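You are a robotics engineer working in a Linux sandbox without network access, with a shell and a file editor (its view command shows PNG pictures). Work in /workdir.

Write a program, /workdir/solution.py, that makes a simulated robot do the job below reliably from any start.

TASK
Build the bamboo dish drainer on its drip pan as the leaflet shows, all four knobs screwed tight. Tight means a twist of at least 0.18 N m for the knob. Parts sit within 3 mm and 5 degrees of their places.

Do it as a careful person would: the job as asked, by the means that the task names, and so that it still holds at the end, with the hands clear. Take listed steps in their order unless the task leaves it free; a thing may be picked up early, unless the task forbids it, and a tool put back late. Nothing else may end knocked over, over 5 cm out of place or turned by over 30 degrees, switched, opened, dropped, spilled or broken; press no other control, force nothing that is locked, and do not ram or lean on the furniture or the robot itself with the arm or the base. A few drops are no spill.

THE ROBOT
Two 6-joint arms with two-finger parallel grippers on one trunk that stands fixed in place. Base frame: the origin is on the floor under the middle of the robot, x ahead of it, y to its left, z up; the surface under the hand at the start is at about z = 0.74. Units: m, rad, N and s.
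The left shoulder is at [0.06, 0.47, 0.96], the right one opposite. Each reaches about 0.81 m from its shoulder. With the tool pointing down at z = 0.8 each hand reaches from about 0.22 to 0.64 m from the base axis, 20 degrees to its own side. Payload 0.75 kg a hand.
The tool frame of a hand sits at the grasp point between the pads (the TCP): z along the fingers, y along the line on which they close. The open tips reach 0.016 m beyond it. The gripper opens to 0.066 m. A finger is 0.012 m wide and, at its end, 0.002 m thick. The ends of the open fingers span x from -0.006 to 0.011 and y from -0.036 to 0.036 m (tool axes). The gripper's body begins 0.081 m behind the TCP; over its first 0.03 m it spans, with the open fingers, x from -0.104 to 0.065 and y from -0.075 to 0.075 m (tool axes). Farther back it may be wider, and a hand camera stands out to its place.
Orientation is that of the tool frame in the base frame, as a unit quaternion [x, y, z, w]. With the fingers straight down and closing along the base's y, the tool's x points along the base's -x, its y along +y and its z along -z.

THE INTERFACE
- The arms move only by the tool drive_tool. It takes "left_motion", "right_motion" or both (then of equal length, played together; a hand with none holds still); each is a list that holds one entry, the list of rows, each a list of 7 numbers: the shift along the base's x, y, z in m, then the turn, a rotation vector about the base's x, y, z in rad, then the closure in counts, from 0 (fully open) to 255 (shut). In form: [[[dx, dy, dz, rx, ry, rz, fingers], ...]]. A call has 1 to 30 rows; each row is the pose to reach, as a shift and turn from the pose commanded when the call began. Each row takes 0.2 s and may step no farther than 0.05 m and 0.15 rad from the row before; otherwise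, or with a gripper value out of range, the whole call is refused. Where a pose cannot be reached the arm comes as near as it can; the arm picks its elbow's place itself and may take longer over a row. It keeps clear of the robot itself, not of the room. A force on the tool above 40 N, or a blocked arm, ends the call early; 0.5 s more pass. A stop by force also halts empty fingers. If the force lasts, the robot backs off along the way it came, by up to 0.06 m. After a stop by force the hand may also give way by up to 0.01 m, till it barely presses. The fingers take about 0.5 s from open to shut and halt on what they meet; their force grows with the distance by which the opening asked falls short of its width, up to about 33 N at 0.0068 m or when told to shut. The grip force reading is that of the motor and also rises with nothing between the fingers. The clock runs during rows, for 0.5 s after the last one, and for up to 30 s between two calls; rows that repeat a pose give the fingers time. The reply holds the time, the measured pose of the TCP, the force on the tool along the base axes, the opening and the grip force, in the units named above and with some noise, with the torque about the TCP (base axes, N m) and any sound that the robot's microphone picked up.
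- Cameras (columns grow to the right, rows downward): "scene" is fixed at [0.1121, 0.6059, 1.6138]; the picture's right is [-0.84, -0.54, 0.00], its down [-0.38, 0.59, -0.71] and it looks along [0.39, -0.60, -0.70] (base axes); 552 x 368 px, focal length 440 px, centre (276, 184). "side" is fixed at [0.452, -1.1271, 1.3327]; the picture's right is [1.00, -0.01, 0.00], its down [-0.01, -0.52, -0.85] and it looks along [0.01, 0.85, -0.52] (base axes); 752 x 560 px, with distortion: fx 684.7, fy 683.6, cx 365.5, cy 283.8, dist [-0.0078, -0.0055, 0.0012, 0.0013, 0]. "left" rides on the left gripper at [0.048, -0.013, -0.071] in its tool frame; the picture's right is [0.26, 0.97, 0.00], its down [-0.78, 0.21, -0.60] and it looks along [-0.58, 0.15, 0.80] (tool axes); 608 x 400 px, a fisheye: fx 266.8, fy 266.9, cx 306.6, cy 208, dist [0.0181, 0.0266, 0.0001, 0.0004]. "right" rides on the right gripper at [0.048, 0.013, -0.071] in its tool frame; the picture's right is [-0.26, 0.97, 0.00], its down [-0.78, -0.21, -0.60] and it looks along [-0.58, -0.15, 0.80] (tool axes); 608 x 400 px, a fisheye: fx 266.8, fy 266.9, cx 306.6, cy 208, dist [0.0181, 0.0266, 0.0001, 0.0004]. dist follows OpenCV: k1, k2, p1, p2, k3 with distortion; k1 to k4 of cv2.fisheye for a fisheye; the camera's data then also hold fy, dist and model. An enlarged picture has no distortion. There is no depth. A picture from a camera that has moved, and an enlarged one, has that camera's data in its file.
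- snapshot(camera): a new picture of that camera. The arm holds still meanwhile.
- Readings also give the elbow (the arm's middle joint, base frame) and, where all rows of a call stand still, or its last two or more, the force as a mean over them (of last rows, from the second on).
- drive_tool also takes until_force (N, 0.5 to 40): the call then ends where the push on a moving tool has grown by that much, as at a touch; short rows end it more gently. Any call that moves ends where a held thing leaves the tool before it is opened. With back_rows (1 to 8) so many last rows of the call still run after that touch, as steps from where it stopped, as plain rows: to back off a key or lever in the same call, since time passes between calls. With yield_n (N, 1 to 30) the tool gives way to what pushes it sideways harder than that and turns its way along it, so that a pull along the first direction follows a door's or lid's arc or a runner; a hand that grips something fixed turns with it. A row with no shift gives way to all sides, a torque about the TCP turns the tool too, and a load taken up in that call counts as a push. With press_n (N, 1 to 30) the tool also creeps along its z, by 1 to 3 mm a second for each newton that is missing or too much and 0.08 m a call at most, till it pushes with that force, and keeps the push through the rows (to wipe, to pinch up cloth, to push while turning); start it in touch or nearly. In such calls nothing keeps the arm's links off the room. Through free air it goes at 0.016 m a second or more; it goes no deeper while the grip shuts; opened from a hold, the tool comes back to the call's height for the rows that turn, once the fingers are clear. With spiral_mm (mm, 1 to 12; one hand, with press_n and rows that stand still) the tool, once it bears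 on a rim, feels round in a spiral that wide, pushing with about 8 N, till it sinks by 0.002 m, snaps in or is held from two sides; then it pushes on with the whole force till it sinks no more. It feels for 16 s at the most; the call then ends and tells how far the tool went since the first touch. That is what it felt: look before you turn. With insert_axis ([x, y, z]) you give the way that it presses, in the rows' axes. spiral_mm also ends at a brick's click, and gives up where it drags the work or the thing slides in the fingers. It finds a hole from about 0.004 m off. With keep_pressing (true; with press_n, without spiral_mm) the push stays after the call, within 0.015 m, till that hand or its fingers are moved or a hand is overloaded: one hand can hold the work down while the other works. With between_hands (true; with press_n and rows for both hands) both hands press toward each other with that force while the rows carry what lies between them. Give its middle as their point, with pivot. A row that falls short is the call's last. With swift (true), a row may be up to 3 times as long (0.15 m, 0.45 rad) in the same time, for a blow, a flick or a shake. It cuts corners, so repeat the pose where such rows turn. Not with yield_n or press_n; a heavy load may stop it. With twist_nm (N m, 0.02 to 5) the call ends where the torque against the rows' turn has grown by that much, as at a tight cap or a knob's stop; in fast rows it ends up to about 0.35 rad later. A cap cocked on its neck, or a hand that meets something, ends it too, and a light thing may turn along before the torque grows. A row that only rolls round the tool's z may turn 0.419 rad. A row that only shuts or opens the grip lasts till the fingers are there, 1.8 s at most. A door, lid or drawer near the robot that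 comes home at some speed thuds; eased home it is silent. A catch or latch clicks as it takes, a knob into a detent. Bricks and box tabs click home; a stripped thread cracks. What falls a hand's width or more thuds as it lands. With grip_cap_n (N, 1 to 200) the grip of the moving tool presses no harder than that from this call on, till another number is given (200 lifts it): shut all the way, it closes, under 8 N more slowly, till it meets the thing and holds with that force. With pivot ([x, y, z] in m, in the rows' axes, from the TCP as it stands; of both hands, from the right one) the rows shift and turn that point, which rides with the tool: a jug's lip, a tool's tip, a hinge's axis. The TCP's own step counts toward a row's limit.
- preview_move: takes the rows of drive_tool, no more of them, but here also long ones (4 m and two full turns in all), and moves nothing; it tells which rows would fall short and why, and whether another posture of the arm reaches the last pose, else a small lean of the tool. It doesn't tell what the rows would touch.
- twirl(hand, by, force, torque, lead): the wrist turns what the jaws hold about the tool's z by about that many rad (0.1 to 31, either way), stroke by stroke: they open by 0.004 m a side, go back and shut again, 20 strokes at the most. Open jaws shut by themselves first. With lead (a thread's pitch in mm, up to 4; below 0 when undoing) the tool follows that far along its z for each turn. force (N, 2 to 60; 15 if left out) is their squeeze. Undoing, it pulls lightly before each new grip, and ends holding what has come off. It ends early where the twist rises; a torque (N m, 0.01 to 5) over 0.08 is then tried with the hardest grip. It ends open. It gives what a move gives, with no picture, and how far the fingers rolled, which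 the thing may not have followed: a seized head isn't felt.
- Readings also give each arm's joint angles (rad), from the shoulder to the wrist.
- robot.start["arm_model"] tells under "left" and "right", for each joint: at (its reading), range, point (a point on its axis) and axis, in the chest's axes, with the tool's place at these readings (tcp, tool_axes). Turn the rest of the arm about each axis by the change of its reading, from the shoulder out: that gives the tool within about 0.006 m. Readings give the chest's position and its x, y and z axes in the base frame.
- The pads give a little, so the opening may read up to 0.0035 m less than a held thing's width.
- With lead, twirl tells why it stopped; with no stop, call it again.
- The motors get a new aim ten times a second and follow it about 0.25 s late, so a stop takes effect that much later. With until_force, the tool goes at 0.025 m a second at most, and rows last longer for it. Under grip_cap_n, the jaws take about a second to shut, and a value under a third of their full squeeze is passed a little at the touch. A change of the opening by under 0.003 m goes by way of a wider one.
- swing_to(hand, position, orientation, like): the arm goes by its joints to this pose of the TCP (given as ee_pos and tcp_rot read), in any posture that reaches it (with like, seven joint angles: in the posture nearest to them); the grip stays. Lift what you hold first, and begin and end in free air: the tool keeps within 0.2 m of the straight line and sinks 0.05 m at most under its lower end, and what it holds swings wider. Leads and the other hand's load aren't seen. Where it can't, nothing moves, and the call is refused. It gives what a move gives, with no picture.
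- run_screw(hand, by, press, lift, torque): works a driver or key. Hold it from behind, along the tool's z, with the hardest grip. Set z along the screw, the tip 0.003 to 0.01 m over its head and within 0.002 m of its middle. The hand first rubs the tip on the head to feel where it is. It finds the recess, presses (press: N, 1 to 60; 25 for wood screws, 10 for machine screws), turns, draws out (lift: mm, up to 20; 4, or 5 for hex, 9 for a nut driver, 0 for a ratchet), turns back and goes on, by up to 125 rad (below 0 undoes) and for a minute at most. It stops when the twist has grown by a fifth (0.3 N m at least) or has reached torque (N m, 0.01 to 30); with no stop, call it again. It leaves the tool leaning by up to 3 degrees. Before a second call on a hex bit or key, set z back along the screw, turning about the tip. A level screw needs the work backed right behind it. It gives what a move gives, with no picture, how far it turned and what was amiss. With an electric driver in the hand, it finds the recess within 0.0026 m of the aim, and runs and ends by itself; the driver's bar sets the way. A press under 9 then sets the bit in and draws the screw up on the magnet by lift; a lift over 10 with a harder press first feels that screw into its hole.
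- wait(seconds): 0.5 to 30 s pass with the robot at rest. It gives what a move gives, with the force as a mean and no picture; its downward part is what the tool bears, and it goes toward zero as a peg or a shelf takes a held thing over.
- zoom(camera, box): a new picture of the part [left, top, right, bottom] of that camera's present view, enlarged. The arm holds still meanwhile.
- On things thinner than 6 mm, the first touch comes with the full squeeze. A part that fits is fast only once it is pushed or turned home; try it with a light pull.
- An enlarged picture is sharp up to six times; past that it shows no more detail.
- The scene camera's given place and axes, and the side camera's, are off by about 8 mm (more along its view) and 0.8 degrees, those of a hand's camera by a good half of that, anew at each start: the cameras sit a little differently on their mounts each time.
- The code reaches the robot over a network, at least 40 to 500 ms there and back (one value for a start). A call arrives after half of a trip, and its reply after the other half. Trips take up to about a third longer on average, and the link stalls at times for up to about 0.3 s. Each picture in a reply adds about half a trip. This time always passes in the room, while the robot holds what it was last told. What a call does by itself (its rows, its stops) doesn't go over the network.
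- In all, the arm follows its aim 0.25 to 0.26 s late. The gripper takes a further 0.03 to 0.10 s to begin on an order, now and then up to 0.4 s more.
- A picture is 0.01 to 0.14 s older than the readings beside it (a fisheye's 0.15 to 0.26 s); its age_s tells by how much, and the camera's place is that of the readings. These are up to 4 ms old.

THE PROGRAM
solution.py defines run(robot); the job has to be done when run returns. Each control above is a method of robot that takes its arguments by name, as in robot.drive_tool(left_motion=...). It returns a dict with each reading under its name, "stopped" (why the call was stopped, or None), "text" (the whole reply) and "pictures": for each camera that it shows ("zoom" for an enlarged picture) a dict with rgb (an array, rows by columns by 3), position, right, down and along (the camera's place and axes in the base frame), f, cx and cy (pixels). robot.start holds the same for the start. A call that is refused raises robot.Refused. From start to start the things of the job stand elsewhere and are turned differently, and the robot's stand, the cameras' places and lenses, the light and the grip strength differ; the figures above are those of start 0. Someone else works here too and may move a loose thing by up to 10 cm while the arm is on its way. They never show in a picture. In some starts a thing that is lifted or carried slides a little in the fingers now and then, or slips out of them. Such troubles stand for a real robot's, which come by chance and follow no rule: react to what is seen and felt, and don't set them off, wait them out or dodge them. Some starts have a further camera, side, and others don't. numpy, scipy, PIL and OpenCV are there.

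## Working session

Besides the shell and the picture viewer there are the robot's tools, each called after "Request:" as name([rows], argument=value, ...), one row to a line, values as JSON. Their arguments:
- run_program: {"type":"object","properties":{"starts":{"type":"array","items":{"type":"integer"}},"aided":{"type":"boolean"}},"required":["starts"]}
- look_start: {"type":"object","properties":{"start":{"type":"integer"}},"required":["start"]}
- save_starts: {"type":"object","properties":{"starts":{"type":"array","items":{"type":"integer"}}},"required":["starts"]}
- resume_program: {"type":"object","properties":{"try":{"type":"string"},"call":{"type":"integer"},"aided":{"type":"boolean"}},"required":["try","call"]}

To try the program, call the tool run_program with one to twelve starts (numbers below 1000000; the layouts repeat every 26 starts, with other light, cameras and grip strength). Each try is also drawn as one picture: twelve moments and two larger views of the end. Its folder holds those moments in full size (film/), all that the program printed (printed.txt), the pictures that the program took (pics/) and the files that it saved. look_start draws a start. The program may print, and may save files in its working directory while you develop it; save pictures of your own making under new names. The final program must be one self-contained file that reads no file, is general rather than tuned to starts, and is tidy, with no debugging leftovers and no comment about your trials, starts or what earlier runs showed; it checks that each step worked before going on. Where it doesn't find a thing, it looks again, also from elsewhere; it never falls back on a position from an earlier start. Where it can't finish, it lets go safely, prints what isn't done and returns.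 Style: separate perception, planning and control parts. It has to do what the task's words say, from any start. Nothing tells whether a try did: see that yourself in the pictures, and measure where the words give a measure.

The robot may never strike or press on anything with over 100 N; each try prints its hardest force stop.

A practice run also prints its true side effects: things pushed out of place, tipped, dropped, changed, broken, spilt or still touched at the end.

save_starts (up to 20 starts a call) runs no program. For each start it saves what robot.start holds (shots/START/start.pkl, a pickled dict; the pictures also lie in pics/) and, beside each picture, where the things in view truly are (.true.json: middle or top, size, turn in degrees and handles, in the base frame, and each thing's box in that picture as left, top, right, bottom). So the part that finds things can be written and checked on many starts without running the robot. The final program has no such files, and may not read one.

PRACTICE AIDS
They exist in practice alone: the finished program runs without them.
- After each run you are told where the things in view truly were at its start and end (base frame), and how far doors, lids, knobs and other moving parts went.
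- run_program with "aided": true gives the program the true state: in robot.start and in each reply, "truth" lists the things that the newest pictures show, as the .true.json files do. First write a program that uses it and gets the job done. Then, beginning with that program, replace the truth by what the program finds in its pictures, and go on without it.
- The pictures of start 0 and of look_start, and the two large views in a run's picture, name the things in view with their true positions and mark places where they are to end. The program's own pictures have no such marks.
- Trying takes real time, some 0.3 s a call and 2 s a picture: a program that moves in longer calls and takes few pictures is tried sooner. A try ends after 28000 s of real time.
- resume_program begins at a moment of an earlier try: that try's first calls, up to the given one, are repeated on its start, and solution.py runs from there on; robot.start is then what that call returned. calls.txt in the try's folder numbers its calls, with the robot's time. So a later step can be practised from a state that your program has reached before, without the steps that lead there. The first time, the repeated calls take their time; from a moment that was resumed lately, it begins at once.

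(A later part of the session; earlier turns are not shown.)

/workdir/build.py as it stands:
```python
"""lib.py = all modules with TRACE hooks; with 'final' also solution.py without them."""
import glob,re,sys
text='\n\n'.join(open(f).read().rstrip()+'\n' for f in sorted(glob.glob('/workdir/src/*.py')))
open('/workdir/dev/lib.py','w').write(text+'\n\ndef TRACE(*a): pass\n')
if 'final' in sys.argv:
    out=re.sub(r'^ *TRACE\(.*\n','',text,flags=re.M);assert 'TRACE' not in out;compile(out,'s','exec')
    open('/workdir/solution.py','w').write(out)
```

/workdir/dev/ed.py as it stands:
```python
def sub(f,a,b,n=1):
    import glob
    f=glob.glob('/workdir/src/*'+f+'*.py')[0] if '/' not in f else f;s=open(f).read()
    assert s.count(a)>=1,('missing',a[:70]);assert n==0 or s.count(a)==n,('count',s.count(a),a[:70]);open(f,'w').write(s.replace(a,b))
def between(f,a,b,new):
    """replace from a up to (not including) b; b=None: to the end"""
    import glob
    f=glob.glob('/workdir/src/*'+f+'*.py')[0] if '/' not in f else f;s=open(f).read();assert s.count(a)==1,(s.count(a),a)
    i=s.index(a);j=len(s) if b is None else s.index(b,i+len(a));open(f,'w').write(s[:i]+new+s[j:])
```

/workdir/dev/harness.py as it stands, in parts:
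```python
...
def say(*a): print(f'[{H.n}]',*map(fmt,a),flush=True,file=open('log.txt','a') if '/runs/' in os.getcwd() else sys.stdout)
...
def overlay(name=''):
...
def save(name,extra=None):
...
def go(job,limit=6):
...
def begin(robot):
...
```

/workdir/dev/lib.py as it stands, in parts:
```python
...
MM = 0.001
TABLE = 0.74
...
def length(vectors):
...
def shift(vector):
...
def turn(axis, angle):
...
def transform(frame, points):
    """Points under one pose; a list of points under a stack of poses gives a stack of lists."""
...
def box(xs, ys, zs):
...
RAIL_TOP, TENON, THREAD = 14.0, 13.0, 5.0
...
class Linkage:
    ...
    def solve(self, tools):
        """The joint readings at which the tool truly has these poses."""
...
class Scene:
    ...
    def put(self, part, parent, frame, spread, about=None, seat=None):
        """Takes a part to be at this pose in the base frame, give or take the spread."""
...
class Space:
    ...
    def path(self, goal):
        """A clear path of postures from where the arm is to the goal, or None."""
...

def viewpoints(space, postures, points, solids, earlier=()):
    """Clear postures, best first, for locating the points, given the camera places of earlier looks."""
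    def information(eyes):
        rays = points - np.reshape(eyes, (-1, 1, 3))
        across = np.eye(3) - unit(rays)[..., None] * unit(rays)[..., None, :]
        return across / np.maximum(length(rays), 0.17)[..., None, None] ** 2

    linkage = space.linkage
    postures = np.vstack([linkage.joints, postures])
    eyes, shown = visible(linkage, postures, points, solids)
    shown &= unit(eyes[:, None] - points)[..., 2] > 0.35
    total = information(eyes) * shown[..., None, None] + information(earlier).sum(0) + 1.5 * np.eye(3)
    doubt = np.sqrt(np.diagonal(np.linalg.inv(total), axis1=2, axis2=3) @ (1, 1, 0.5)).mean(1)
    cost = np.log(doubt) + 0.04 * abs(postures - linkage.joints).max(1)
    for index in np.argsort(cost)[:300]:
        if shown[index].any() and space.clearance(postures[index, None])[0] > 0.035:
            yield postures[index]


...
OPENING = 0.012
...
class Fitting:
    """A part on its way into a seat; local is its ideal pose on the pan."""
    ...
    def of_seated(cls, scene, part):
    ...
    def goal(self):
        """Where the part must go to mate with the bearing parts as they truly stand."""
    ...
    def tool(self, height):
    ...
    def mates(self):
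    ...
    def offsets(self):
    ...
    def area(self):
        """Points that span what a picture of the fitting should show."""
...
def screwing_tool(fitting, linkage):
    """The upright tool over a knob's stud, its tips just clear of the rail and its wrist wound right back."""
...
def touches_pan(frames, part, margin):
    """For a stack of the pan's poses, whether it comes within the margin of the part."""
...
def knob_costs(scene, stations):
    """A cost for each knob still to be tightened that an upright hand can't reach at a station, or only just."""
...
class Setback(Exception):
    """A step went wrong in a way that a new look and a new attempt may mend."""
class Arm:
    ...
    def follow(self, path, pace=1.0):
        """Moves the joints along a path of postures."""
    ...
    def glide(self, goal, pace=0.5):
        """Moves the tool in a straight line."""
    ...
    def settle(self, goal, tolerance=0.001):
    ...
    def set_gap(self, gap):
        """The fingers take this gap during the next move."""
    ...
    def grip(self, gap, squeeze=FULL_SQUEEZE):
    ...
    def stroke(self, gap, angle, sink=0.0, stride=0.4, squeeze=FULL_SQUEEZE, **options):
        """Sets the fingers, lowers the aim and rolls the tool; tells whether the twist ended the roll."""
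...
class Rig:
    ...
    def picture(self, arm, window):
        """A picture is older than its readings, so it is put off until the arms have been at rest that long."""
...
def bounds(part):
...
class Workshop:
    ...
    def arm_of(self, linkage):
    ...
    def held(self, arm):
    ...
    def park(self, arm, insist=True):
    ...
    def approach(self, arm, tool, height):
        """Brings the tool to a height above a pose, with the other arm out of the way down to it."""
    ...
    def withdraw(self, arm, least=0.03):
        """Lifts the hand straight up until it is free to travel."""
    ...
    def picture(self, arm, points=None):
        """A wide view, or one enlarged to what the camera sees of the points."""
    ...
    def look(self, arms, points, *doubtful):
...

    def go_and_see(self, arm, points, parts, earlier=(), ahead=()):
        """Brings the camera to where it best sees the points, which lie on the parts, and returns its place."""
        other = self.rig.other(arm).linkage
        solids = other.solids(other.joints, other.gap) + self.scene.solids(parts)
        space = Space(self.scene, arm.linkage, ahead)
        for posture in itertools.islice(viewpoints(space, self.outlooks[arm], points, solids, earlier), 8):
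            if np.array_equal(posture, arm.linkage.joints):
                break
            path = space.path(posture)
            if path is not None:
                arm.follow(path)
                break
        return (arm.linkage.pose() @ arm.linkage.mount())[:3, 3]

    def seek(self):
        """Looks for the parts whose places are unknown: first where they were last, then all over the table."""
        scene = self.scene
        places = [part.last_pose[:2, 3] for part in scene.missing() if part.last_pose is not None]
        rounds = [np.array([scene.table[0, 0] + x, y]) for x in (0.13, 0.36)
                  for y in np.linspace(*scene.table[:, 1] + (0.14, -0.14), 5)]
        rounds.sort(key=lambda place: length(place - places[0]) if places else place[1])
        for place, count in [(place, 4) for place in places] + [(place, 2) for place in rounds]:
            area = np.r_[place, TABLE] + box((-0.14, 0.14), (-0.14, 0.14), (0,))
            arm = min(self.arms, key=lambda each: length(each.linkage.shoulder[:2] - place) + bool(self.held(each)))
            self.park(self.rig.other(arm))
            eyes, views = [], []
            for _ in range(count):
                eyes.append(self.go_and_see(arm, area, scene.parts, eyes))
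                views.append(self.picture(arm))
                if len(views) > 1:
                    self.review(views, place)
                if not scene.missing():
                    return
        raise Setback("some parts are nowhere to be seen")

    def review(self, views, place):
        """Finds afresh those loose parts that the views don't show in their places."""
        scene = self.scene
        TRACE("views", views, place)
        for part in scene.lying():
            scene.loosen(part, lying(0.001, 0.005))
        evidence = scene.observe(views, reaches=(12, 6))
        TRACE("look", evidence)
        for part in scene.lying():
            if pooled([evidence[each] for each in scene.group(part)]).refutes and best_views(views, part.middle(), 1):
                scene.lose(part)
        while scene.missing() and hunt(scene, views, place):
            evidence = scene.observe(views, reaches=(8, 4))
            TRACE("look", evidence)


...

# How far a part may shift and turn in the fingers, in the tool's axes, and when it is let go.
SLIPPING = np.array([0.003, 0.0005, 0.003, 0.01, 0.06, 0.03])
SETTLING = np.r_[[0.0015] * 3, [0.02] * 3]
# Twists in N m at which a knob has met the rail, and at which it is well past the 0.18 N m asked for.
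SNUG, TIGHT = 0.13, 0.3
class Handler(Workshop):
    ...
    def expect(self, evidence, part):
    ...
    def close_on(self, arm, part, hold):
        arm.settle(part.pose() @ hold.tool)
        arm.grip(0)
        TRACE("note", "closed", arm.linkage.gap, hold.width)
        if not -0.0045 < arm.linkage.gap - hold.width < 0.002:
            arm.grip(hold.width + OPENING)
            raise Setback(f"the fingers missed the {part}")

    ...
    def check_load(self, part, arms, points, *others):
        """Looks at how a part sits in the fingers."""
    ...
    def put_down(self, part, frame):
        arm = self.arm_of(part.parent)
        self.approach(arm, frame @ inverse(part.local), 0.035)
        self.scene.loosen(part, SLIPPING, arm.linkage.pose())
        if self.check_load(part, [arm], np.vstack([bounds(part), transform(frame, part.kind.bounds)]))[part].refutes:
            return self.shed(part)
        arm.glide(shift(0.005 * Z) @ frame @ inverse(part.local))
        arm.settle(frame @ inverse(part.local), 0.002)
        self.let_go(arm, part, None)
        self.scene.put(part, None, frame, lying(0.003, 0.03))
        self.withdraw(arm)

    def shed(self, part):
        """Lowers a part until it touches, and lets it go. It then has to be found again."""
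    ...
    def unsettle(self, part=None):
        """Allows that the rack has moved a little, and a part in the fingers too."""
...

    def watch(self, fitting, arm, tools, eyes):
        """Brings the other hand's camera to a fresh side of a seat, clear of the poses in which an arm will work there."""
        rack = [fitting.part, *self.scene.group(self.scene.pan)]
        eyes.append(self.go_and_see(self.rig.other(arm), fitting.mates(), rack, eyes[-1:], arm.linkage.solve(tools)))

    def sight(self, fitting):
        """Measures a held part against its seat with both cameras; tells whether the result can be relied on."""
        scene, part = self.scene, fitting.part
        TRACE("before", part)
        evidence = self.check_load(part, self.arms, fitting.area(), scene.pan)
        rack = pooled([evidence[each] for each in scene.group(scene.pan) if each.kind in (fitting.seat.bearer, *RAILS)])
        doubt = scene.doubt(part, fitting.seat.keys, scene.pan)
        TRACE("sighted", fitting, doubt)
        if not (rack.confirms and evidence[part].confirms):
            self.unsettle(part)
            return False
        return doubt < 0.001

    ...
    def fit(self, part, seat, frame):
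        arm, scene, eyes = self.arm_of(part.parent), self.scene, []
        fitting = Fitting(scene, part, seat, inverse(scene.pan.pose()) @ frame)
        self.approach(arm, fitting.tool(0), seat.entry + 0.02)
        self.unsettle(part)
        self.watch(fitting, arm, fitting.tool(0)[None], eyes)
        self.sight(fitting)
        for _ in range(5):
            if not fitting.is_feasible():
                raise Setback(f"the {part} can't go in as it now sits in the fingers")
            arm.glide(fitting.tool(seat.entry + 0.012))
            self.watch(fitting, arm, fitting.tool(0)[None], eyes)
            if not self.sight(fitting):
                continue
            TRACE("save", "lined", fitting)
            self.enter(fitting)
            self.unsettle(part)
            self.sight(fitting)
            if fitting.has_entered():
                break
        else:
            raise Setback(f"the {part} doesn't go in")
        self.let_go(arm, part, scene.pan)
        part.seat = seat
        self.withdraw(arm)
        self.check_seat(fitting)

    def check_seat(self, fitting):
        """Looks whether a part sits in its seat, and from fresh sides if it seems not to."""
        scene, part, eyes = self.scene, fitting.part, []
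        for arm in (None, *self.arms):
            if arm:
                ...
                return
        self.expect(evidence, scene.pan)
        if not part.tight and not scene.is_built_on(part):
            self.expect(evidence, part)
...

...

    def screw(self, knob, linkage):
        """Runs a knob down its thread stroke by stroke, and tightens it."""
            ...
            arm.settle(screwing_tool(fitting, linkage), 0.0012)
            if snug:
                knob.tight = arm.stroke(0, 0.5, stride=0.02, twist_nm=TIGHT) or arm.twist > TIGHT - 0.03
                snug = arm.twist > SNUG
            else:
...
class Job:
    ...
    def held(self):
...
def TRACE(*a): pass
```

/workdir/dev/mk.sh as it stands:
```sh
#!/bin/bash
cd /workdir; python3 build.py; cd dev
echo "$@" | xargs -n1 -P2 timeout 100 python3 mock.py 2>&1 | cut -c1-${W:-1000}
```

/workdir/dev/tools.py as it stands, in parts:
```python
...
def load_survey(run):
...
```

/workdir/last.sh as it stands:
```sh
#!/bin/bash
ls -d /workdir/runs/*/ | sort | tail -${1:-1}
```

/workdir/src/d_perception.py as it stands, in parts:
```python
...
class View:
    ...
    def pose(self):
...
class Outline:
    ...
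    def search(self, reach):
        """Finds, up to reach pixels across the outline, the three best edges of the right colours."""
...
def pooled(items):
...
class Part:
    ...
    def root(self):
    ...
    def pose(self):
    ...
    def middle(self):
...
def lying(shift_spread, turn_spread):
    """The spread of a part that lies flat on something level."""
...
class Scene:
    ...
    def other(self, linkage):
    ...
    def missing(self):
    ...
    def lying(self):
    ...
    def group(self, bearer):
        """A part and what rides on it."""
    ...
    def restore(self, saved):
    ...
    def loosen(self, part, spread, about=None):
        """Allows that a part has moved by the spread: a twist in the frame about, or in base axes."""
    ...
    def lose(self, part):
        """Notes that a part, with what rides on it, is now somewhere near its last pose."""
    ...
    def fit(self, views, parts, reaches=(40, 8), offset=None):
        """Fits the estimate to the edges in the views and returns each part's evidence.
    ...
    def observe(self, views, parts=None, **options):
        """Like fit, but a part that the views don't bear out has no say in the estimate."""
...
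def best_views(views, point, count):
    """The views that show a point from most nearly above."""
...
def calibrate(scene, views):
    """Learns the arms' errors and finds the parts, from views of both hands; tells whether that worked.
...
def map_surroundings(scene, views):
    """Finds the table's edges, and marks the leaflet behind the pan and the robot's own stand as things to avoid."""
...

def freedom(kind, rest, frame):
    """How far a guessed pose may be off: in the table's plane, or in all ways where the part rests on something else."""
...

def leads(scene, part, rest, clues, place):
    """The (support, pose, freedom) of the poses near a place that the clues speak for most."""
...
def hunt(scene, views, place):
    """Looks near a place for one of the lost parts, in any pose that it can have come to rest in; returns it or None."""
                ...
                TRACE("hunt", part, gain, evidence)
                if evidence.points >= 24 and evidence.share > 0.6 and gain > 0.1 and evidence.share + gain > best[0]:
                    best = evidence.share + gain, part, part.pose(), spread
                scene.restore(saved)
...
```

```bash
cd /workdir && cat > /tmp/e5.py <<'E'
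import sys; sys.path.insert(0,'/workdir/dev')
from ed import *
sub('d_','''                if evidence.points >= 24 and evidence.share > 0.6 and gain > 0.1 and evidence.share + gain > best[0]:
''','''                is_plain = evidence.points >= 18 + 150 * length(part.kind.high - part.kind.low) and gain > 0.12
                if is_plain and evidence.share > 0.58 and evidence.share + gain > best[0]:
''')
sub('h_','''area = np.r_[place, TABLE] + box((-0.14, 0.14), (-0.14, 0.14), (0,))''','''area = np.r_[place, TABLE] + box(*2 * [(-0.13, -0.04, 0.04, 0.13)], (0.02,))''')
sub('h_','''self.go_and_see(arm, area, scene.parts, eyes))
                views.append(self.picture(arm))''','''self.go_and_see(arm, area, scene.parts, eyes, steep=0.65))
                views.append(self.picture(arm, np.r_[place, TABLE] + box((-0.2, 0.2), (-0.2, 0.2), (0,))))''')
sub('h_','''earlier=(), ahead=()):''','''earlier=(), ahead=(), steep=0.35):''')
sub('h_','''points, solids, earlier), 8)''','''points, solids, earlier, steep), 8)''')
sub('e_','''solids, earlier=()):
    """Clear postures, best first, for locating the points, given the camera places of earlier looks."""''','''solids, earlier, steep):
    """Clear postures, best first, for locating the points, given the camera places of earlier looks.

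    A point counts as seen where the sine of the camera's elevation is above steep.
    """''')
sub('e_','[..., 2] > 0.35','[..., 2] > steep')
sub('i_','''            arm.grip(hold.width + OPENING)
            raise Setback(f"the fingers missed the {part}")''','''            arm.grip(max(hold.width, arm.linkage.gap) + OPENING)
            if part.root().parent is None:
                self.scene.lose(part.root())
            raise Setback(f"the fingers missed the {part}")''')
sub('i_','''        self.scene.loosen(part, SLIPPING, arm.linkage.pose())
        if self.check_load(part, [arm], np.vstack''','''        self.unsettle(part)
        if self.check_load(part, [arm], np.vstack''')
sub('i_','''lying(0.003, 0.03))
        self.withdraw(arm)
''','''lying(0.003, 0.03))
        self.withdraw(arm)
        self.expect(self.look([arm], bounds(part), part), part)
''')
between('i_','    def screw(self','''            if snug:
''','''    def centre_on(self, arm, fitting):
        """Looks at a knob on its stud; the rack is light and shifts a little with each stroke."""
        scene, knob = self.scene, fitting.part
        height = np.clip(fitting.offsets()[0, 2], 0, THREAD * MM)
        scene.put(knob, scene.pan, shift(height * Z) @ fitting.goal(), ON_STUD, seat=fitting.seat)
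        self.unsettle()
        evidence = self.look([arm], fitting.area(), scene.pan)
        self.expect(evidence, scene.pan)
        if evidence[knob].refutes:
            self.withdraw(arm)
            self.check_seat(fitting)
            raise Setback("a knob has shifted")

    def screw(self, knob, linkage):
        """Runs a knob down its thread stroke by stroke, and tightens it."""
        arm, fitting = self.arm_of(linkage), Fitting.of_seated(self.scene, knob)
        wide, snug = 0.048, False
        self.park(self.rig.other(arm))
        arm.set_gap(wide)
        self.approach(arm, screwing_tool(fitting, linkage), 0.02)
        self.centre_on(arm, fitting)
        arm.glide(shift(0.006 * Z) @ screwing_tool(fitting, linkage))
        for _ in range(16):
            self.centre_on(arm, fitting)
            arm.settle(screwing_tool(fitting, linkage), 0.0012)
''')
sub('i_','''# Twists in N m''','''ON_STUD = np.array([3e-4, 3e-4, 0.001, 0.01, 0.01, 0])
# Twists in N m''')
sub('i_','''# How far a part may shift and turn in the fingers, in the tool's axes, and when it is let go.''','''# How far a part may shift and turn in the fingers (in the tool's axes), when it is let go, and a knob on its stud.''')
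between('i_','    def watch','    def sight','''    def watch(self, fitting, eyes):
        """Brings the free hand's camera to a fresh side of a seat, clear of the hand that will work there."""
        hand, rack = fitting.part.parent, [fitting.part, *self.scene.group(self.scene.pan)]
        watcher, ahead = self.rig.other(self.arm_of(hand)), [hand.solve(fitting.tool(0))]
        eyes.append(self.go_and_see(watcher, fitting.mates(), rack, eyes[-1:], ahead))

''')
sub('i_','self.watch(fitting, arm, fitting.tool(0)[None], eyes)','self.watch(fitting, eyes)',2)
sub('i_','''        rack = pooled([evidence[each] for each in scene.group(scene.pan) if''','''        self.expect(evidence, scene.pan)
        rack = pooled([evidence[each] for each in scene.group(scene.pan) if''')
E
python3 /tmp/e5.py; python3 build.py; cd dev; cat > h2.py <<'E'
from harness import *
n=sys.argv[1];run=max(glob.glob(f'/workdir/runs/02[345]_start{n}'))
S,V=load_survey(run);calibrate(S,V);map_surroundings(S,V);sv=S.save();rng=np.random.default_rng(0);out=[]
lib.TRACE=lambda tag,*a: got.append((a[1]+a[2].share,'%.2f %d/%.0f'%(a[1],a[2].points,a[2].share*100))) if tag=='hunt' else None
for p in S.parts[:15]:
    S.restore(sv);got=[]
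    if p.local is None: continue
    F=p.pose();W=best_views(V,p.middle(),2);S.lose(p);t=time.time();q=hunt(S,W,F[:2,3]+rng.uniform(-.07,.07,2))
    e=min(abs(transform(p.pose()@s,p.kind.bounds)-transform(F,p.kind.bounds)).max() for s in p.kind.spins)*1e3 if q else -1
    out.append(f'{str(p)[:4]} {e:.0f}mm '+(max(got)[1] if got else ''))
print(n,' | '.join(out))
E
echo 10 13 17 24 | xargs -n1 -P2 timeout 200 python3 h2.py 2>&1 | grep -v '^\[0\]'
```

```text
13 drip 2mm 0.87 265/96 | peg  1mm 0.54 250/96 | four 2mm 0.77 205/88 | thre 1mm 0.87 214/96 | end  2mm 0.63 192/95 | end  1mm 0.73 263/94 | slat 17mm 0.72 241/91 | slat 16mm 0.86 267/96 | slat 2mm 0.84 223/97 | slat 17mm 0.85 283/95 | slat 17mm 0.91 253/97 | knob 24mm 0.69 58/98 | knob 27mm 0.69 53/96 | knob 30mm 0.68 56/100 | knob 29mm 0.64 57/100
10 drip 2mm 0.88 234/94 | peg  1mm 0.68 249/94 | four 2mm 0.88 203/100 | thre 2mm 0.89 246/85 | end  2mm 0.67 215/91 | end  2mm 0.70 197/93 | slat 0mm 0.68 145/99 | slat 1mm 0.89 200/94 | slat 1mm 0.75 117/100 | slat 1mm 0.89 235/100 | slat 16mm 0.94 264/98 | knob 29mm 0.65 58/100 | knob 3mm 0.70 57/98 | knob 2mm 0.66 62/100 | knob 29mm 0.66 59/100
17 drip 1mm 0.84 239/99 | peg  1mm 0.77 311/94 | four 1mm 0.69 192/98 | thre 1mm 0.64 193/100 | end  0mm 0.75 213/97 | end  1mm 0.92 301/96 | slat 1mm 0.85 243/98 | slat 1mm 0.85 189/97 | slat 2mm 0.82 230/95 | slat 17mm 0.81 196/98 | slat 1mm 0.77 187/98 | knob 2mm 0.65 59/100 | knob 29mm 0.75 56/100 | knob 3mm 0.61 55/100 | knob 4mm 0.57 48/100
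24 drip 5mm 0.88 234/66 | peg  2mm 0.85 378/93 | four 1mm 0.85 242/99 | thre 6mm 0.87 223/62 | end  2mm 0.91 241/96 | end  2mm 0.82 268/92 | slat 17mm 0.72 234/100 | slat 1mm 0.85 105/100 | slat 22mm 0.86 212/100 | slat 2mm 0.82 202/100 | slat 17mm 0.90 268/88 | knob 2mm 0.65 54/100 | knob 2mm 0.70 46/100 | knob 29mm 0.69 57/100 | knob 3mm 0.72 58/100
```

```bash
cd /workdir && cat > /tmp/e6.py <<'E'
import sys; sys.path.insert(0,'/workdir/dev')
from ed import *
between('d_','def freedom','def leads','''def elevation(kind, frame):
    """How high a part's middle would be above the table if it lay flat on the same side."""
    points = transform(frame, kind.corners)[:, 2]
    return (points.min() + points.max()) / 2 - TABLE - max(transform(rest, kind.middle)[2] for rest in kind.rests)


def freedom(kind, frame):
    """How far a guessed pose may be off: in the table's plane, or in all ways where the part rests on something else."""
    angle = 0.005 / length(kind.high - kind.middle)
    return np.repeat((0.004, angle), 3) if elevation(kind, frame) > 0.002 else lying(0.004, angle)


''')
sub('d_','''    """How high a part's middle would be above the table if it lay flat on the same side."""
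    points = transform(frame, kind.corners)[:, 2]
    return (points.min() + points.max()) / 2 - TABLE - max(transform(rest, kind.middle)[2] for rest in kind.rests)
''','''    """How much higher a part's middle is than if it lay on the table with the same side up."""
    rest = max(kind.rests, key=lambda each: abs(each[2, :3] @ frame[2, :3]))
    return transform(frame, kind.middle)[2] - transform(rest, kind.middle)[2] - TABLE
''')
sub('d_','freedom(kind, rest, frame)','freedom(kind, frame)')
open('/workdir/src/d_perception.py','a').write('''

def find_upper_side(scene, part, views):
    """A part may look alike from afar whichever side is up. Settles that from close views."""
    kind, frame, saved, trials = part.kind, part.pose(), scene.save(), []
    for roll in np.arange(4) * np.pi / 2:
        rolled = frame @ shift(kind.middle) @ turn(X, roll) @ shift(-kind.middle)
        drop = transform(rolled, kind.corners)[:, 2].min() - transform(frame, kind.corners)[:, 2].min()
        scene.put(part, None, shift(-drop * Z) @ rolled, freedom(kind, frame) / 2)
        evidence = scene.fit(views, [part], (40, 12, 6))[part]
        TRACE("side", part, evidence)
        trials.append((evidence.share + 0.015 * part.pose()[2, 2], part.pose()))
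        scene.restore(saved)
    share, best = max(trials, key=lambda trial: trial[0])
    if share > 0.5:
        scene.put(part, None, best, freedom(kind, frame) / 2)
''')
sub('h_','''                if len(views) > 1:
                    self.review(views, place)
''','''                for part in self.review(views, place) if len(views) > 1 else ():
                    if len(part.kind.rests) > 1:
                        self.examine(arm, part)
''')
sub('h_','''        while scene.missing() and hunt(scene, views, place):
            evidence = scene.observe(views, reaches=(8, 4))
            TRACE("look", evidence)
''','''        missing = scene.missing()
        while scene.missing() and hunt(scene, views, place):
            scene.observe(views, reaches=(8, 4))
        return [part for part in missing if part.located]

    def examine(self, arm, part):
        """Takes two close looks at a part's nearer end, to learn which side is up."""
        reach = max(part.kind.high[0] - 0.018, 0) * X
        ends = transform(part.pose(), part.kind.middle + [reach, -reach])
        end, eyes, views = ends[length(ends - arm.linkage.shoulder).argmin()], [], []
        for _ in range(2):
            eyes.append(self.go_and_see(arm, end[None], [part], eyes, steep=0.5))
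            views.append(self.picture(arm, end[None]))
        find_upper_side(self.scene, part, views)
''')
sub('h_','''that the views don't show in their places."""''','''that the views don't show in their places, and returns them."""')
sub('j_','''[part for part in scene.parts if part.parent is scene.pan and not part.seat]''','strays(scene)')
sub('f_','''def obstructions(''','''def strays(scene):
    """Loose parts that lie on or against the pan, or on other parts."""
    return [part for part in scene.parts if part.kind in GRASPS and part.parent in (None, scene.pan) and not part.seat
            and (elevation(part.kind, part.pose()) > 0.005 or touches_pan(scene.pan.pose(), part, 0))]


def obstructions(''')
sub('j_','''                return self.hands.put_down(part, leg.frame)
''','''                return self.hands.put_down(part, leg.frame, self.fumbles >= 2)
''')
sub('i_','''    def put_down(self, part, frame):''','''    def put_down(self, part, frame, is_suspect):
        """A part that has given trouble is suspect of not being the way up that it seemed."""''')
sub('i_','''        self.expect(self.look([arm], bounds(part), part), part)
''','''        self.expect(self.look([arm], bounds(part), part), part)
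        if is_suspect:
            self.examine(arm, part)
''')
H='/workdir/dev/harness.py'
sub(H,"    elif tag=='hunt':","""    elif tag=='side': say('    side',a[0],a[0].pose()[2,:3],'%d/%.0f'%(a[1].points,a[1].share*100));H.k=getattr(H,'k',0)+1;overlay('abcd'[H.k%4-1])
    elif tag=='hunt':""")
open(H,'a').write('''def start_no(): return int(os.getcwd().split('start')[-1])
def inject(job,p,seed=0,most=99):
    """drops the load in some carrying moves"""
    rng=np.random.default_rng(seed);follow=Arm.follow;H.drops=0;seen=set()
    def f(arm,path,pace=1.0):
        part=job.hands.held(arm)
        if part and pace==1.0 and part not in seen and H.drops<most and rng.random()<p:
            seen.add(part);H.drops+=1;follow(arm,path[:1+int(rng.random()**2*len(path))]);say('INJECTED drop',part,part.middle()*1e3);arm.grip(.05);raise Setback('dropped')
        follow(arm,path,pace)
    Arm.follow=f
''')
E
python3 /tmp/e6.py; cd dev; ./mk.sh 3 8 12 19
```

```text
8 calls 499 pics 239 t 1050 cpu 34 DONE  thre:R0/0>(0.49,-0.49,-122) SLIDER22/12(0.47,-0.08,-89) end :R85/45 end :R12/90>(0.65,-0.50,-46) end :R85/45 slat:L32/24 slat:L32/24 slat:L28/36 slat:L28/36 slat:L62/24:R32/24 thre:R0/0 four:L28/24:R92/24 knob:L0/0@l knob:L1/18>(0.38,-0.04,157) knob:R0/0@r knob:L0/18>(0.38,-0.04,67) knob:R0/0@r SLIDEL80/48(0.49,0.06,-77) knob:L0/0@l long:R0/45 long:R0/55 long:R3/65 long:R0/0:L2/90>(0.53,0.42,-157) long:L2/45 shor:R2/15 shor:R3/30 shor:R3/30
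3 calls 473 pics 236 t 942 cpu 41 DONE  knob:R0/0>(0.56,-0.39,-129) thre:R0/0>(0.48,-0.57,-33) slat:L32/12>(0.49,0.28,-173) slat:L2/24>(0.50,0.37,-2) knob:R1/36>(0.58,-0.29,-36) SLIDER72/12(0.42,-0.00,-90) end :R85/45 end :R12/90>(0.49,-0.15,1) end :R85/45 slat:L0/0 slat:L2/12 slat:L2/12 slat:L2/24 slat:L0/0>(0.44,0.29,-98) slat:L2/24 thre:R0/0 four:L28/24 knob:L0/0@l knob:R0/0@r knob:L0/0@l knob:R0/0@r long:R2/15 long:R3/30 long:R3/30 long:R0/45 shor:R0/0 shor:R0/0 shor:R2/15
12 calls 499 pics 242 t 1016 cpu 46 DONE  thre:R0/0>(0.49,-0.59,-108) SLIDER2/12(0.41,-0.21,-88) end :R85/45 end :R15/90>(0.49,-0.80,-177) end :R85/45 slat:R32/24 slat:R62/36 slat:L88/36 slat:L27/24>(0.49,-0.00,176) slat:R32/24 slat:L2/12>(0.44,0.08,75) slat:R27/24 thre:R0/0 four:L0/0>(0.44,0.08,75) four:R28/24 knob:L1/18>(0.37,-0.02,-31) knob:R0/0@r knob:L1/18>(0.37,-0.02,81) knob:R0/0@r knob:L0/18>(0.37,-0.02,-166) knob:R0/0@r knob:R2/18>(0.46,-0.67,81) knob:R0/0@r long:R0/0 long:R0/0 long:R0/0 long:R2/15 shor:R0/0 shor:R0/0 shor:R0/0
19 calls 461 pics 230 t 955 cpu 40 DONE  knob:R0/0>(0.49,-0.39,76) slat:L2/12>(0.48,0.37,-173) thre:R0/0>(0.44,-0.49,-82) SLIDER47/12(0.38,-0.08,-79) end :R85/45 end :R85/52 slat:L2/12 slat:L2/12 slat:L2/24 slat:L2/24 slat:L27/12>(0.47,0.20,-149) slat:L32/24 thre:R0/0 four:L32/24 knob:R0/0@r knob:L0/0@l knob:L0/0@l knob:L0/18>(0.30,-0.04,-168) knob:R0/0@r long:R2/15 long:R3/15 long:R2/15 long:R3/30 shor:R0/0 shor:R0/0 shor:R0/0  File "/tmp/e6.py", line 97
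    ''')
    ^
SyntaxError: unterminated triple-quoted string literal (detected at line 97)
```

```bash
cd /workdir && sed -i "s/and returns them.\"\"\"')/and returns them.\"\"\"''')/" /tmp/e6.py && cat >> /tmp/e6.py <<'E'
sub('f_','''    staying = knob_costs(scene, sweeps[:, -1]) + np.minimum(work, SLIDE_COST + HANDOVER_COST).sum(0)
''','''    staying = knob_costs(scene, sweeps[:, -1]) + np.minimum(work, SLIDE_COST + HANDOVER_COST).sum(0)
    staying += (sweeps[:, -1, 1, 3] / 0.09) ** 2
''')
sub('f_','''            self.from_spots = REGRASP_COST + 3 * (self.spots[:, 2, 3] - TABLE) + np.min(''','''            self.from_spots = REGRASP_COST + length((self.spots[:, :3, 3] - self.part.middle()) * (0.7, 0.7, 3)) + np.min(''')
E
python3 /tmp/e6.py; cd dev; ./mk.sh 12 19; cat > ../solution.py <<'E'
import sys; sys.path.insert(0,'/workdir/dev')
from harness import *
def run(robot):
    job=begin(robot);n=start_no()
    if n in (12,19): inject(job,.3,n)
    go(job,16 if n in (12,19) else 7)
E
```

```text
19 calls 459 pics 230 t 952 cpu 50 DONE  knob:R0/0>(0.49,-0.39,76) slat:L2/12>(0.48,0.37,-173) thre:R0/0>(0.44,-0.49,-82) SLIDER47/12(0.38,-0.08,-79) end :R85/45 end :R85/52 slat:L2/12 slat:L2/12 slat:L2/24 slat:L2/24 slat:L27/12>(0.47,0.20,-149) slat:L32/24 thre:R0/0 four:L32/24 knob:R0/0@r knob:L0/0@l knob:L0/0@l knob:L0/18>(0.29,-0.02,-146) knob:R0/0@r long:R2/15 long:R3/15 long:R2/15 long:R3/30 shor:R0/0 shor:R0/0 shor:R0/0
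12 calls 503 pics 242 t 1026 cpu 52 DONE  thre:R0/0>(0.49,-0.59,-108) SLIDER2/12(0.41,-0.21,-88) end :R85/45 end :R12/90>(0.60,-0.35,-121) end :R85/45 slat:R32/24 slat:R62/36 slat:L88/36 slat:L27/24>(0.49,-0.00,176) slat:R32/24 slat:L2/12>(0.44,0.08,75) slat:R27/24 thre:R0/0 four:L0/0>(0.44,0.08,75) four:R28/24 knob:L1/18>(0.37,-0.02,-31) knob:R0/0@r knob:L1/18>(0.37,-0.02,81) knob:R0/0@r knob:L0/18>(0.37,-0.02,-166) knob:R0/0@r knob:L2/18>(0.37,-0.02,148) knob:R0/0@r long:R0/0 long:R0/0 long:R0/0 long:R2/15 shor:R0/0 shor:R0/0 shor:R0/0
```

```bash
cd /workdir/dev && (for n in 0 1 2 4 5 6 7 9 10 11 13 14 15 16 17 18 20 21 22 23 24 25; do nice -n 19 timeout 600 python3 mock.py $n; done > mock.out 2>&1 &) ; free -m
```

```text
               total        used        free      shared  buff/cache   available
Mem:            3984         327        3514          13         367        3657
Swap:              0           0           0
```

Request:
run_program(starts=[3,8,12,19], aided=true)

```text
start 3: the program ran to its end; ended at 1805 s after 952 calls; force stops 0; side effects: none; picture: runs/029_start3/film.png
truly, at the start (base frame, m): drip pan middle [0.561, -0.089, 0.753], turned -87.0 degrees; end frame middle [0.595, -0.334, 0.75], turned -81.0 degrees; end frame middle [0.613, -0.491, 0.75], turned -86.0 degrees; slat middle [0.536, 0.083, 0.748], turned 1.0 degrees; slat middle [0.582, 0.122, 0.748], turned 3.0 degrees; slat middle [0.55, 0.162, 0.748], turned 0.0 degrees; slat middle [0.629, 0.207, 0.748], turned -3.0 degrees; slat middle [0.55, 0.246, 0.748], turned 0.0 degrees; four-peg rail middle [0.611, 0.433, 0.747], turned 178.0 degrees; long peg middle [0.419, -0.317, 0.803], turned -77.0 degrees; long peg middle [0.428, -0.358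, 0.803], turned -77.0 degrees; long peg middle [0.438, -0.399, 0.803], turned -77.0 degrees; long peg middle [0.447, -0.44, 0.803], turned -77.0 degrees; three-peg rail middle [0.398, -0.085, 0.747], turned -90.0 degrees; short peg middle [0.383, -0.347, 0.786], turned -77.0 degrees; short peg middle [0.392, -0.388, 0.786], turned -77.0 degrees
truly, at the end (base frame, m): drip pan middle [0.41, -0.003, 0.753], turned -91.0 degrees; end frame middle [0.407, -0.118, 0.8], turned 88.0 degrees; end frame middle [0.413, 0.112, 0.8], turned 89.0 degrees; slat middle [0.381, -0.002, 0.793], turned -91.0 degrees; slat middle [0.351, -0.001, 0.793], turned -92.0 degrees; slat middle [0.47, -0.004, 0.793], turned -91.0 degrees; slat middle [0.441, -0.003, 0.793], turned -91.0 degrees; slat middle [0.41, -0.002, 0.793], turned -91.0 degrees; four-peg rail middle [0.494, -0.006, 0.839], turned 88.0 degrees; long peg middle [0.492, -0.084, 0.889], turned -159.0 degrees; long peg middle [0.493, -0.032, 0.889], turned -136.0 degrees; long peg middle [0.495, 0.02, 0.889], turned -136.0 degrees; long peg middle [0.496, 0.072, 0.889], turned -152.0 degrees; three-peg rail middle [0.325, 0.0, 0.839], turned -92.0 degrees; short peg middle [0.325, 0.0, 0.872], turned 133.0 degrees; short peg middle [0.327, 0.065, 0.872], turned -136.0 degrees

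start 8: the program ran to its end; ended at 1022 s after 699 calls; force stops 0; side effects: none; picture: runs/029_start8/film.png
truly, at the start (base frame, m): drip pan middle [0.597, -0.047, 0.753], turned -93.0 degrees; end frame middle [0.634, -0.296, 0.75], turned -90.0 degrees; end frame middle [0.66, -0.47, 0.75], turned -104.0 degrees; slat middle [0.604, 0.135, 0.748], turned 1.0 degrees; slat middle [0.606, 0.17, 0.748], turned 0.0 degrees; slat middle [0.603, 0.205, 0.748], turned 2.0 degrees; slat middle [0.674, 0.262, 0.748], turned 1.0 degrees; slat middle [0.618, 0.337, 0.748], turned 5.0 degrees; four-peg rail middle [0.613, 0.442, 0.747], turned 173.0 degrees; long peg middle [0.499, -0.309, 0.803], turned -105.0 degrees; long peg middle [0.488, -0.35, 0.803], turned -105.0 degrees; long peg middle [0.477, -0.39, 0.803], turned -105.0 degrees; long peg middle [0.466, -0.431, 0.803], turned -105.0 degrees; three-peg rail middle [0.388, -0.098, 0.747], turned 95.0 degrees; short peg middle [0.453, -0.319, 0.786], turned -105.0 degrees; short peg middle [0.442, -0.359, 0.786], turned -105.0 degrees
truly, at the end (base frame, m): drip pan middle [0.468, -0.081, 0.753], turned -91.0 degrees; end frame middle [0.469, 0.034, 0.8], turned 89.0 degrees; end frame middle [0.465, -0.196, 0.8], turned 89.0 degrees; slat middle [0.527, -0.082, 0.793], turned -91.0 degrees; slat middle [0.437, -0.08, 0.793], turned 89.0 degrees; slat middle [0.467, -0.08, 0.793], turned -91.0 degrees; slat middle [0.497, -0.081, 0.793], turned -91.0 degrees; slat middle [0.408, -0.08, 0.793], turned -91.0 degrees; four-peg rail middle [0.552, -0.083, 0.839], turned 89.0 degrees; long peg middle [0.499, -0.309, 0.803], turned -105.0 degrees; long peg middle [0.488, -0.35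, 0.803], turned -105.0 degrees; long peg middle [0.477, -0.39, 0.803], turned -105.0 degrees; long peg middle [0.466, -0.431, 0.803], turned -105.0 degrees; three-peg rail middle [0.383, -0.079, 0.839], turned 89.0 degrees; short peg middle [0.453, -0.319, 0.786], turned -105.0 degrees; short peg middle [0.442, -0.359, 0.786], turned -105.0 degrees

start 12: the program ran to its end; ended at 1865 s after 1113 calls; force stops 0; side effects: none; picture: runs/029_start12/film.png
truly, at the start (base frame, m): drip pan middle [0.55, -0.215, 0.753], turned -88.0 degrees; end frame middle [0.595, -0.441, 0.75], turned -95.0 degrees; end frame middle [0.641, -0.625, 0.75], turned -106.0 degrees; slat middle [0.567, -0.038, 0.748], turned -3.0 degrees; slat middle [0.51, 0.006, 0.748], turned 4.0 degrees; slat middle [0.638, 0.194, 0.748], turned 171.0 degrees; slat middle [0.533, 0.112, 0.748], turned 1.0 degrees; slat middle [0.55, 0.146, 0.748], turned 0.0 degrees; four-peg rail middle [0.48, 0.307, 0.747], turned -7.0 degrees; long peg middle [0.44, -0.408, 0.803], turned -101.0 degrees; long peg middle [0.432, -0.449, 0.803], turned -101.0 degrees; long peg middle [0.424, -0.49, 0.803], turned -101.0 degrees; long peg middle [0.416, -0.531, 0.803], turned -101.0 degrees; three-peg rail middle [0.364, -0.17, 0.747], turned -80.0 degrees; short peg middle [0.395, -0.42, 0.786], turned -101.0 degrees; short peg middle [0.387, -0.461, 0.786], turned -101.0 degrees
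truly, at the end (base frame, m): drip pan middle [0.43, -0.205, 0.753], turned -92.0 degrees; end frame middle [0.433, -0.091, 0.8], turned 88.0 degrees; end frame middle [0.427, -0.32, 0.8], turned -92.0 degrees; slat middle [0.43, -0.206, 0.793], turned -92.0 degrees; slat middle [0.4, -0.204, 0.793], turned -92.0 degrees; slat middle [0.46, -0.206, 0.793], turned -92.0 degrees; slat middle [0.489, -0.208, 0.793], turned -92.0 degrees; slat middle [0.37, -0.203, 0.793], turned 88.0 degrees; four-peg rail middle [0.515, -0.208, 0.839], turned 88.0 degrees; long peg middle [0.44, -0.408, 0.803], turned -101.0 degrees; long peg middle [0.432, -0.449, 0.803], turned -101.0 degrees; long peg middle [0.424, -0.49, 0.803], turned -101.0 degrees; long peg middle [0.416, -0.531, 0.803], turned -101.0 degrees; three-peg rail middle [0.346, -0.202, 0.839], turned 88.0 degrees; short peg middle [0.395, -0.42, 0.786], turned -101.0 degrees; short peg middle [0.387, -0.461, 0.786], turned -101.0 degrees

start 19: the program ran to its end; ended at 1174 s after 797 calls; force stops 0; side effects: none; picture: runs/029_start19/film.png
truly, at the start (base frame, m): drip pan middle [0.511, -0.111, 0.753], turned -95.0 degrees; end frame middle [0.549, -0.349, 0.75], turned -89.0 degrees; end frame middle [0.583, -0.522, 0.75], turned -113.0 degrees; slat middle [0.506, 0.069, 0.748], turned -4.0 degrees; slat middle [0.497, 0.127, 0.748], turned -3.0 degrees; slat middle [0.579, 0.175, 0.748], turned 179.0 degrees; slat middle [0.492, 0.213, 0.748], turned -1.0 degrees; slat middle [0.462, 0.273, 0.748], turned 0.0 degrees; four-peg rail middle [0.489, 0.306, 0.747], turned 0.0 degrees; long peg middle [0.359, -0.308, 0.803], turned -84.0 degrees; long peg middle [0.364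, -0.35, 0.803], turned -84.0 degrees; long peg middle [0.368, -0.392, 0.803], turned -84.0 degrees; long peg middle [0.372, -0.434, 0.803], turned -84.0 degrees; three-peg rail middle [0.349, -0.096, 0.747], turned -85.0 degrees; short peg middle [0.32, -0.333, 0.786], turned -84.0 degrees; short peg middle [0.324, -0.375, 0.786], turned -84.0 degrees
truly, at the end (base frame, m): drip pan middle [0.368, -0.038, 0.753], turned -93.0 degrees; end frame middle [0.372, 0.077, 0.8], turned 87.0 degrees; end frame middle [0.361, -0.152, 0.8], turned 87.0 degrees; slat middle [0.396, -0.039, 0.793], turned 87.0 degrees; slat middle [0.367, -0.038, 0.793], turned -93.0 degrees; slat middle [0.338, -0.035, 0.793], turned 87.0 degrees; slat middle [0.307, -0.034, 0.793], turned -93.0 degrees; slat middle [0.427, -0.04, 0.793], turned -93.0 degrees; four-peg rail middle [0.502, -0.308, 0.747], turned 57.0 degrees; long peg middle [0.359, -0.308, 0.803], turned -84.0 degrees; long peg middle [0.364, -0.35, 0.803], turned -84.0 degrees; long peg middle [0.368, -0.392, 0.803], turned -84.0 degrees; long peg middle [0.372, -0.434, 0.803], turned -84.0 degrees; three-peg rail middle [0.282, -0.033, 0.839], turned -93.0 degrees; short peg middle [0.32, -0.333, 0.786], turned -84.0 degrees; short peg middle [0.324, -0.375, 0.786], turned -84.0 degrees
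```

```bash
cd /workdir; cat > sum.sh <<'E'
#!/bin/bash
for d in $(/workdir/last.sh ${1:-1}); do echo "== $d"; python3 - $d <<'P'
import sys,re
o=''
for l in open(sys.argv[1]+'log.txt'):
    w=l.split()
    if ' OP pick' in l: o+=' %s%s:%s'%(w[0],w[3][:4],w[-7])
    elif ' OP screw' in l: o+='@'+w[0]
    elif ' OP slide' in l: o+=' %sSLIDE%s'%(w[0],''.join(w[6:8]))
    elif ' OP leg' in l: o+=':'+w[-7][1:-2] if 'None)' not in w[-7] else '>' if 'False' in l else ''
    elif 'SAVED lined' in l: o+='.'
    elif 'pan off' in l: o+=' '+l[l.index('off'):l.index('turned')]
    elif 'CALL' in l and 'torque grew' not in l: o+=' {'+l.strip()[:130]+'}'
    elif re.search('SETBACK|END|INJECTED|Error|File ',l): o+='\n   '+l.strip()[:150]+' |'
print(o)
P
done
E
chmod +x sum.sh; ./sum.sh 4
```

```text
== /workdir/runs/029_start12/
 [34]thre:R0/0
   [41] INJECTED drop three-peg rail [494.1 -589.7 819.8] |
   [42] SETBACK dropped | [53]SLIDE('R2/12','(0.41,-0.21,-88)') off [2.1 -2.0 0.3 -0.7 -1.2 -15.6]  [66]end:R85/45
   [73] INJECTED drop end frame [637.6 -631.4 840.0] |
   [74] SETBACK dropped | [81]end:R85/52. [112]end:R12/90> [128]end:R85/45
   [136] INJECTED drop end frame [495.1 -277.0 918.3] |
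   [137] SETBACK dropped | [143]end:R85/45.. [194]slat:R32/24
   [203] INJECTED drop slat [381.0 -181.4 900.2] | {[204] CALL drive_tool None ['heard: thud']}
   [204] SETBACK dropped | [214]slat:R2/156
   [220] SETBACK the fingers missed the slat | [228]slat:R0/90
   [230] SETBACK the slat has moved | [230]slat:R2/90
   [236] SETBACK the fingers missed the slat | [244]slat:R2/90:L62/36. [285]slat:R58/36> [300]slat:R0/0
   [307] INJECTED drop slat [524.9 -245.3 832.9] |
   [308] SETBACK dropped | [318]slat:R2/12. [344]slat:L32/24>
   [352] INJECTED drop slat [632.7 190.0 831.3] |
   [353] SETBACK dropped | [364]slat:L62/24:R32/24 {[373] CALL drive_tool stopped in row 2 (left hand): the held thing left the tool; the commanded pose is now the measured one ['sto}
   [373] SETBACK the left arm was stopped: stopped in row 2 (left hand): the held thing left the tool; the commanded pose is now the measured one | [383]slat:L32/24:R62/24. [418]slat:L32/36:R32/24. [461]slat:L2/12> [482]slat:R2/24. [522]thre:R2/12. [550]four:L0/0>
   [557] INJECTED drop four-peg rail [475.4 294.3 793.3] |
   [558] SETBACK dropped | [569]four:L0/0> [583]four:R1/36. [628]knob:L1/18> [644]knob:R0/0.@[674] [721]knob:L1/18> [736]knob:R0/0.@[763] [804]knob:L1/18>
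   [813] INJECTED drop knob [371.4 -20.3 807.5] |
   [814] SETBACK dropped | [825]knob:L1/144:R0/0.@[861] [900]knob:L2/18> [914]knob:R0/0.@[942]
   [1012] SETBACK the slat doesn't sit right |
   [1040] SETBACK the slat doesn't sit right | [1040]slat:R2/12.
   [1094] SETBACK the slat doesn't sit right |
   [1113] SETBACK no part can be brought to its place |
== /workdir/runs/029_start19/
 [34]knob:R0/0 [51]thre:R0/0 [65]slat:L2/12
   [76] INJECTED drop slat [502.2 75.0 802.2] |
   [77] SETBACK dropped | [88]knob:R1/18
   [103] SETBACK a knob is not where it was | [112]slat:L32/168:R2/12
   [125] SETBACK the slat can't be made out in the hand |:R2/24 [148]SLIDE('R52/12','(0.37,-0.03,-91)') off [0.1 -3.1 0.1 -0.3 -0.2 -13.5]  [164]end:R85/45. [191]end:R12/90:L85/45. [238]slat:L0/0 {[246] CALL drive_tool stopped in row 8 (left hand): the held thing left the tool; the commanded pose is now the measured one ['sto}
   [246] SETBACK the left arm was stopped: stopped in row 8 (left hand): the held thing left the tool; the commanded pose is now the measured one | [256]slat:L0/0. [285]slat:L2/12. [311]slat:L27/12 {[320] CALL drive_tool stopped in row 1 (left hand): the held thing left the tool; the commanded pose is now the measured one ['sto}
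   [320] SETBACK the left arm was stopped: stopped in row 1 (left hand): the held thing left the tool; the commanded pose is now the measured one | [331]slat:R2/12.....
   [406] SETBACK the slat doesn't go in |.....
   [477] SETBACK the slat doesn't go in | [492]slat:L27/12. [523]slat:L2/90:R32/24. [568]slat:R32/156
   [570] SETBACK the slat has moved | [570]slat:R27/168:L2/24
   [583] SETBACK the slat can't be made out in the hand |:L2/24..
   [640] SETBACK the slat doesn't sit right | [640]slat:R30/0.. [685]thre:R0/0. [715]four:L2/24.
   [761] SETBACK the slat doesn't sit right |
   [772] SETBACK the four-peg rail doesn't sit right | [772]four:R2/12
   [797] SETBACK no part can be brought to its place |
   [797] SETBACK no part can be brought to its place |
   [797] SETBACK no part can be brought to its place |
   [797] SETBACK no part can be brought to its place |
== /workdir/runs/029_start3/
 [34]knob:R0/0 [49]thre:R0/0 [62]slat:L32/12 [75]knob:R1/36 [92]slat:L2/24> [106]slat:R0/0 [120]SLIDE('R72/24','(0.42,-0.00,-90)') off [-0.1 -0.6 0.2 -1.0 -0.6 -14.5]  [135]end:R85/45 {[142] CALL drive_tool stopped in row 18 (right hand): the held thing left the tool; the commanded pose is now the measured one ['s}
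   [142] SETBACK the right arm was stopped: stopped in row 18 (right hand): the held thing left the tool; the commanded pose is now the measured one | [149]end:R84/60
   [162] SETBACK the end frame can't go in as it now sits in the fingers |.. [204]end:R15/90> [219]end:R85/45. [258]slat:R0/0. [288]slat:L2/12. [314]slat:L2/12. [340]slat:L2/24. [368]slat:L61/36. [399]thre:R0/0. [427]four:L28/24. [464]knob:L0/0.@[490] [532]knob:R0/0.@[558] [596]knob:R0/0.@[623] [674]knob:L0/0.@[701] [752]long:R2/15. [778]long:R3/30. [804]long:R3/30. [833]long:R0/45. [864]shor:R0/0. [890]shor:R0/0. [916]shor:R2/15.
   [952] END The drainer is built and its four knobs are tight. t 1805 real 2265 cpu 107 |
== /workdir/runs/029_start8/
 [34]thre:R0/0 [50]SLIDE('R22/12','(0.47,-0.08,-89)') off [2.2 -4.8 0.3 -0.2 -1.4 -22.8]  [63]end:R85/45. [95]end:R12/90:L85/45. [144]slat:L32/24.
   [171] SETBACK the slat can't go in as it now sits in the fingers |. [194]slat:L32/24...
   [255] SETBACK the slat doesn't sit right | [255]slat:R2/12. [284]slat:L2/24. [314]slat:L62/36. [341]slat:L62/24:R32/24. [394]thre:R0/0. [422]four:L28/24:R63/36.
   [474] SETBACK the four-peg rail doesn't sit right | [474]four:R3/36.
   [511] SETBACK the four-peg rail doesn't sit right | [511]four:R32/24...
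   [577] SETBACK the four-peg rail doesn't sit right | [577]four:R32/24...
   [647] SETBACK the four-peg rail doesn't sit right | [647]four:R57/12..
   [699] SETBACK the four-peg rail doesn't sit right |
```

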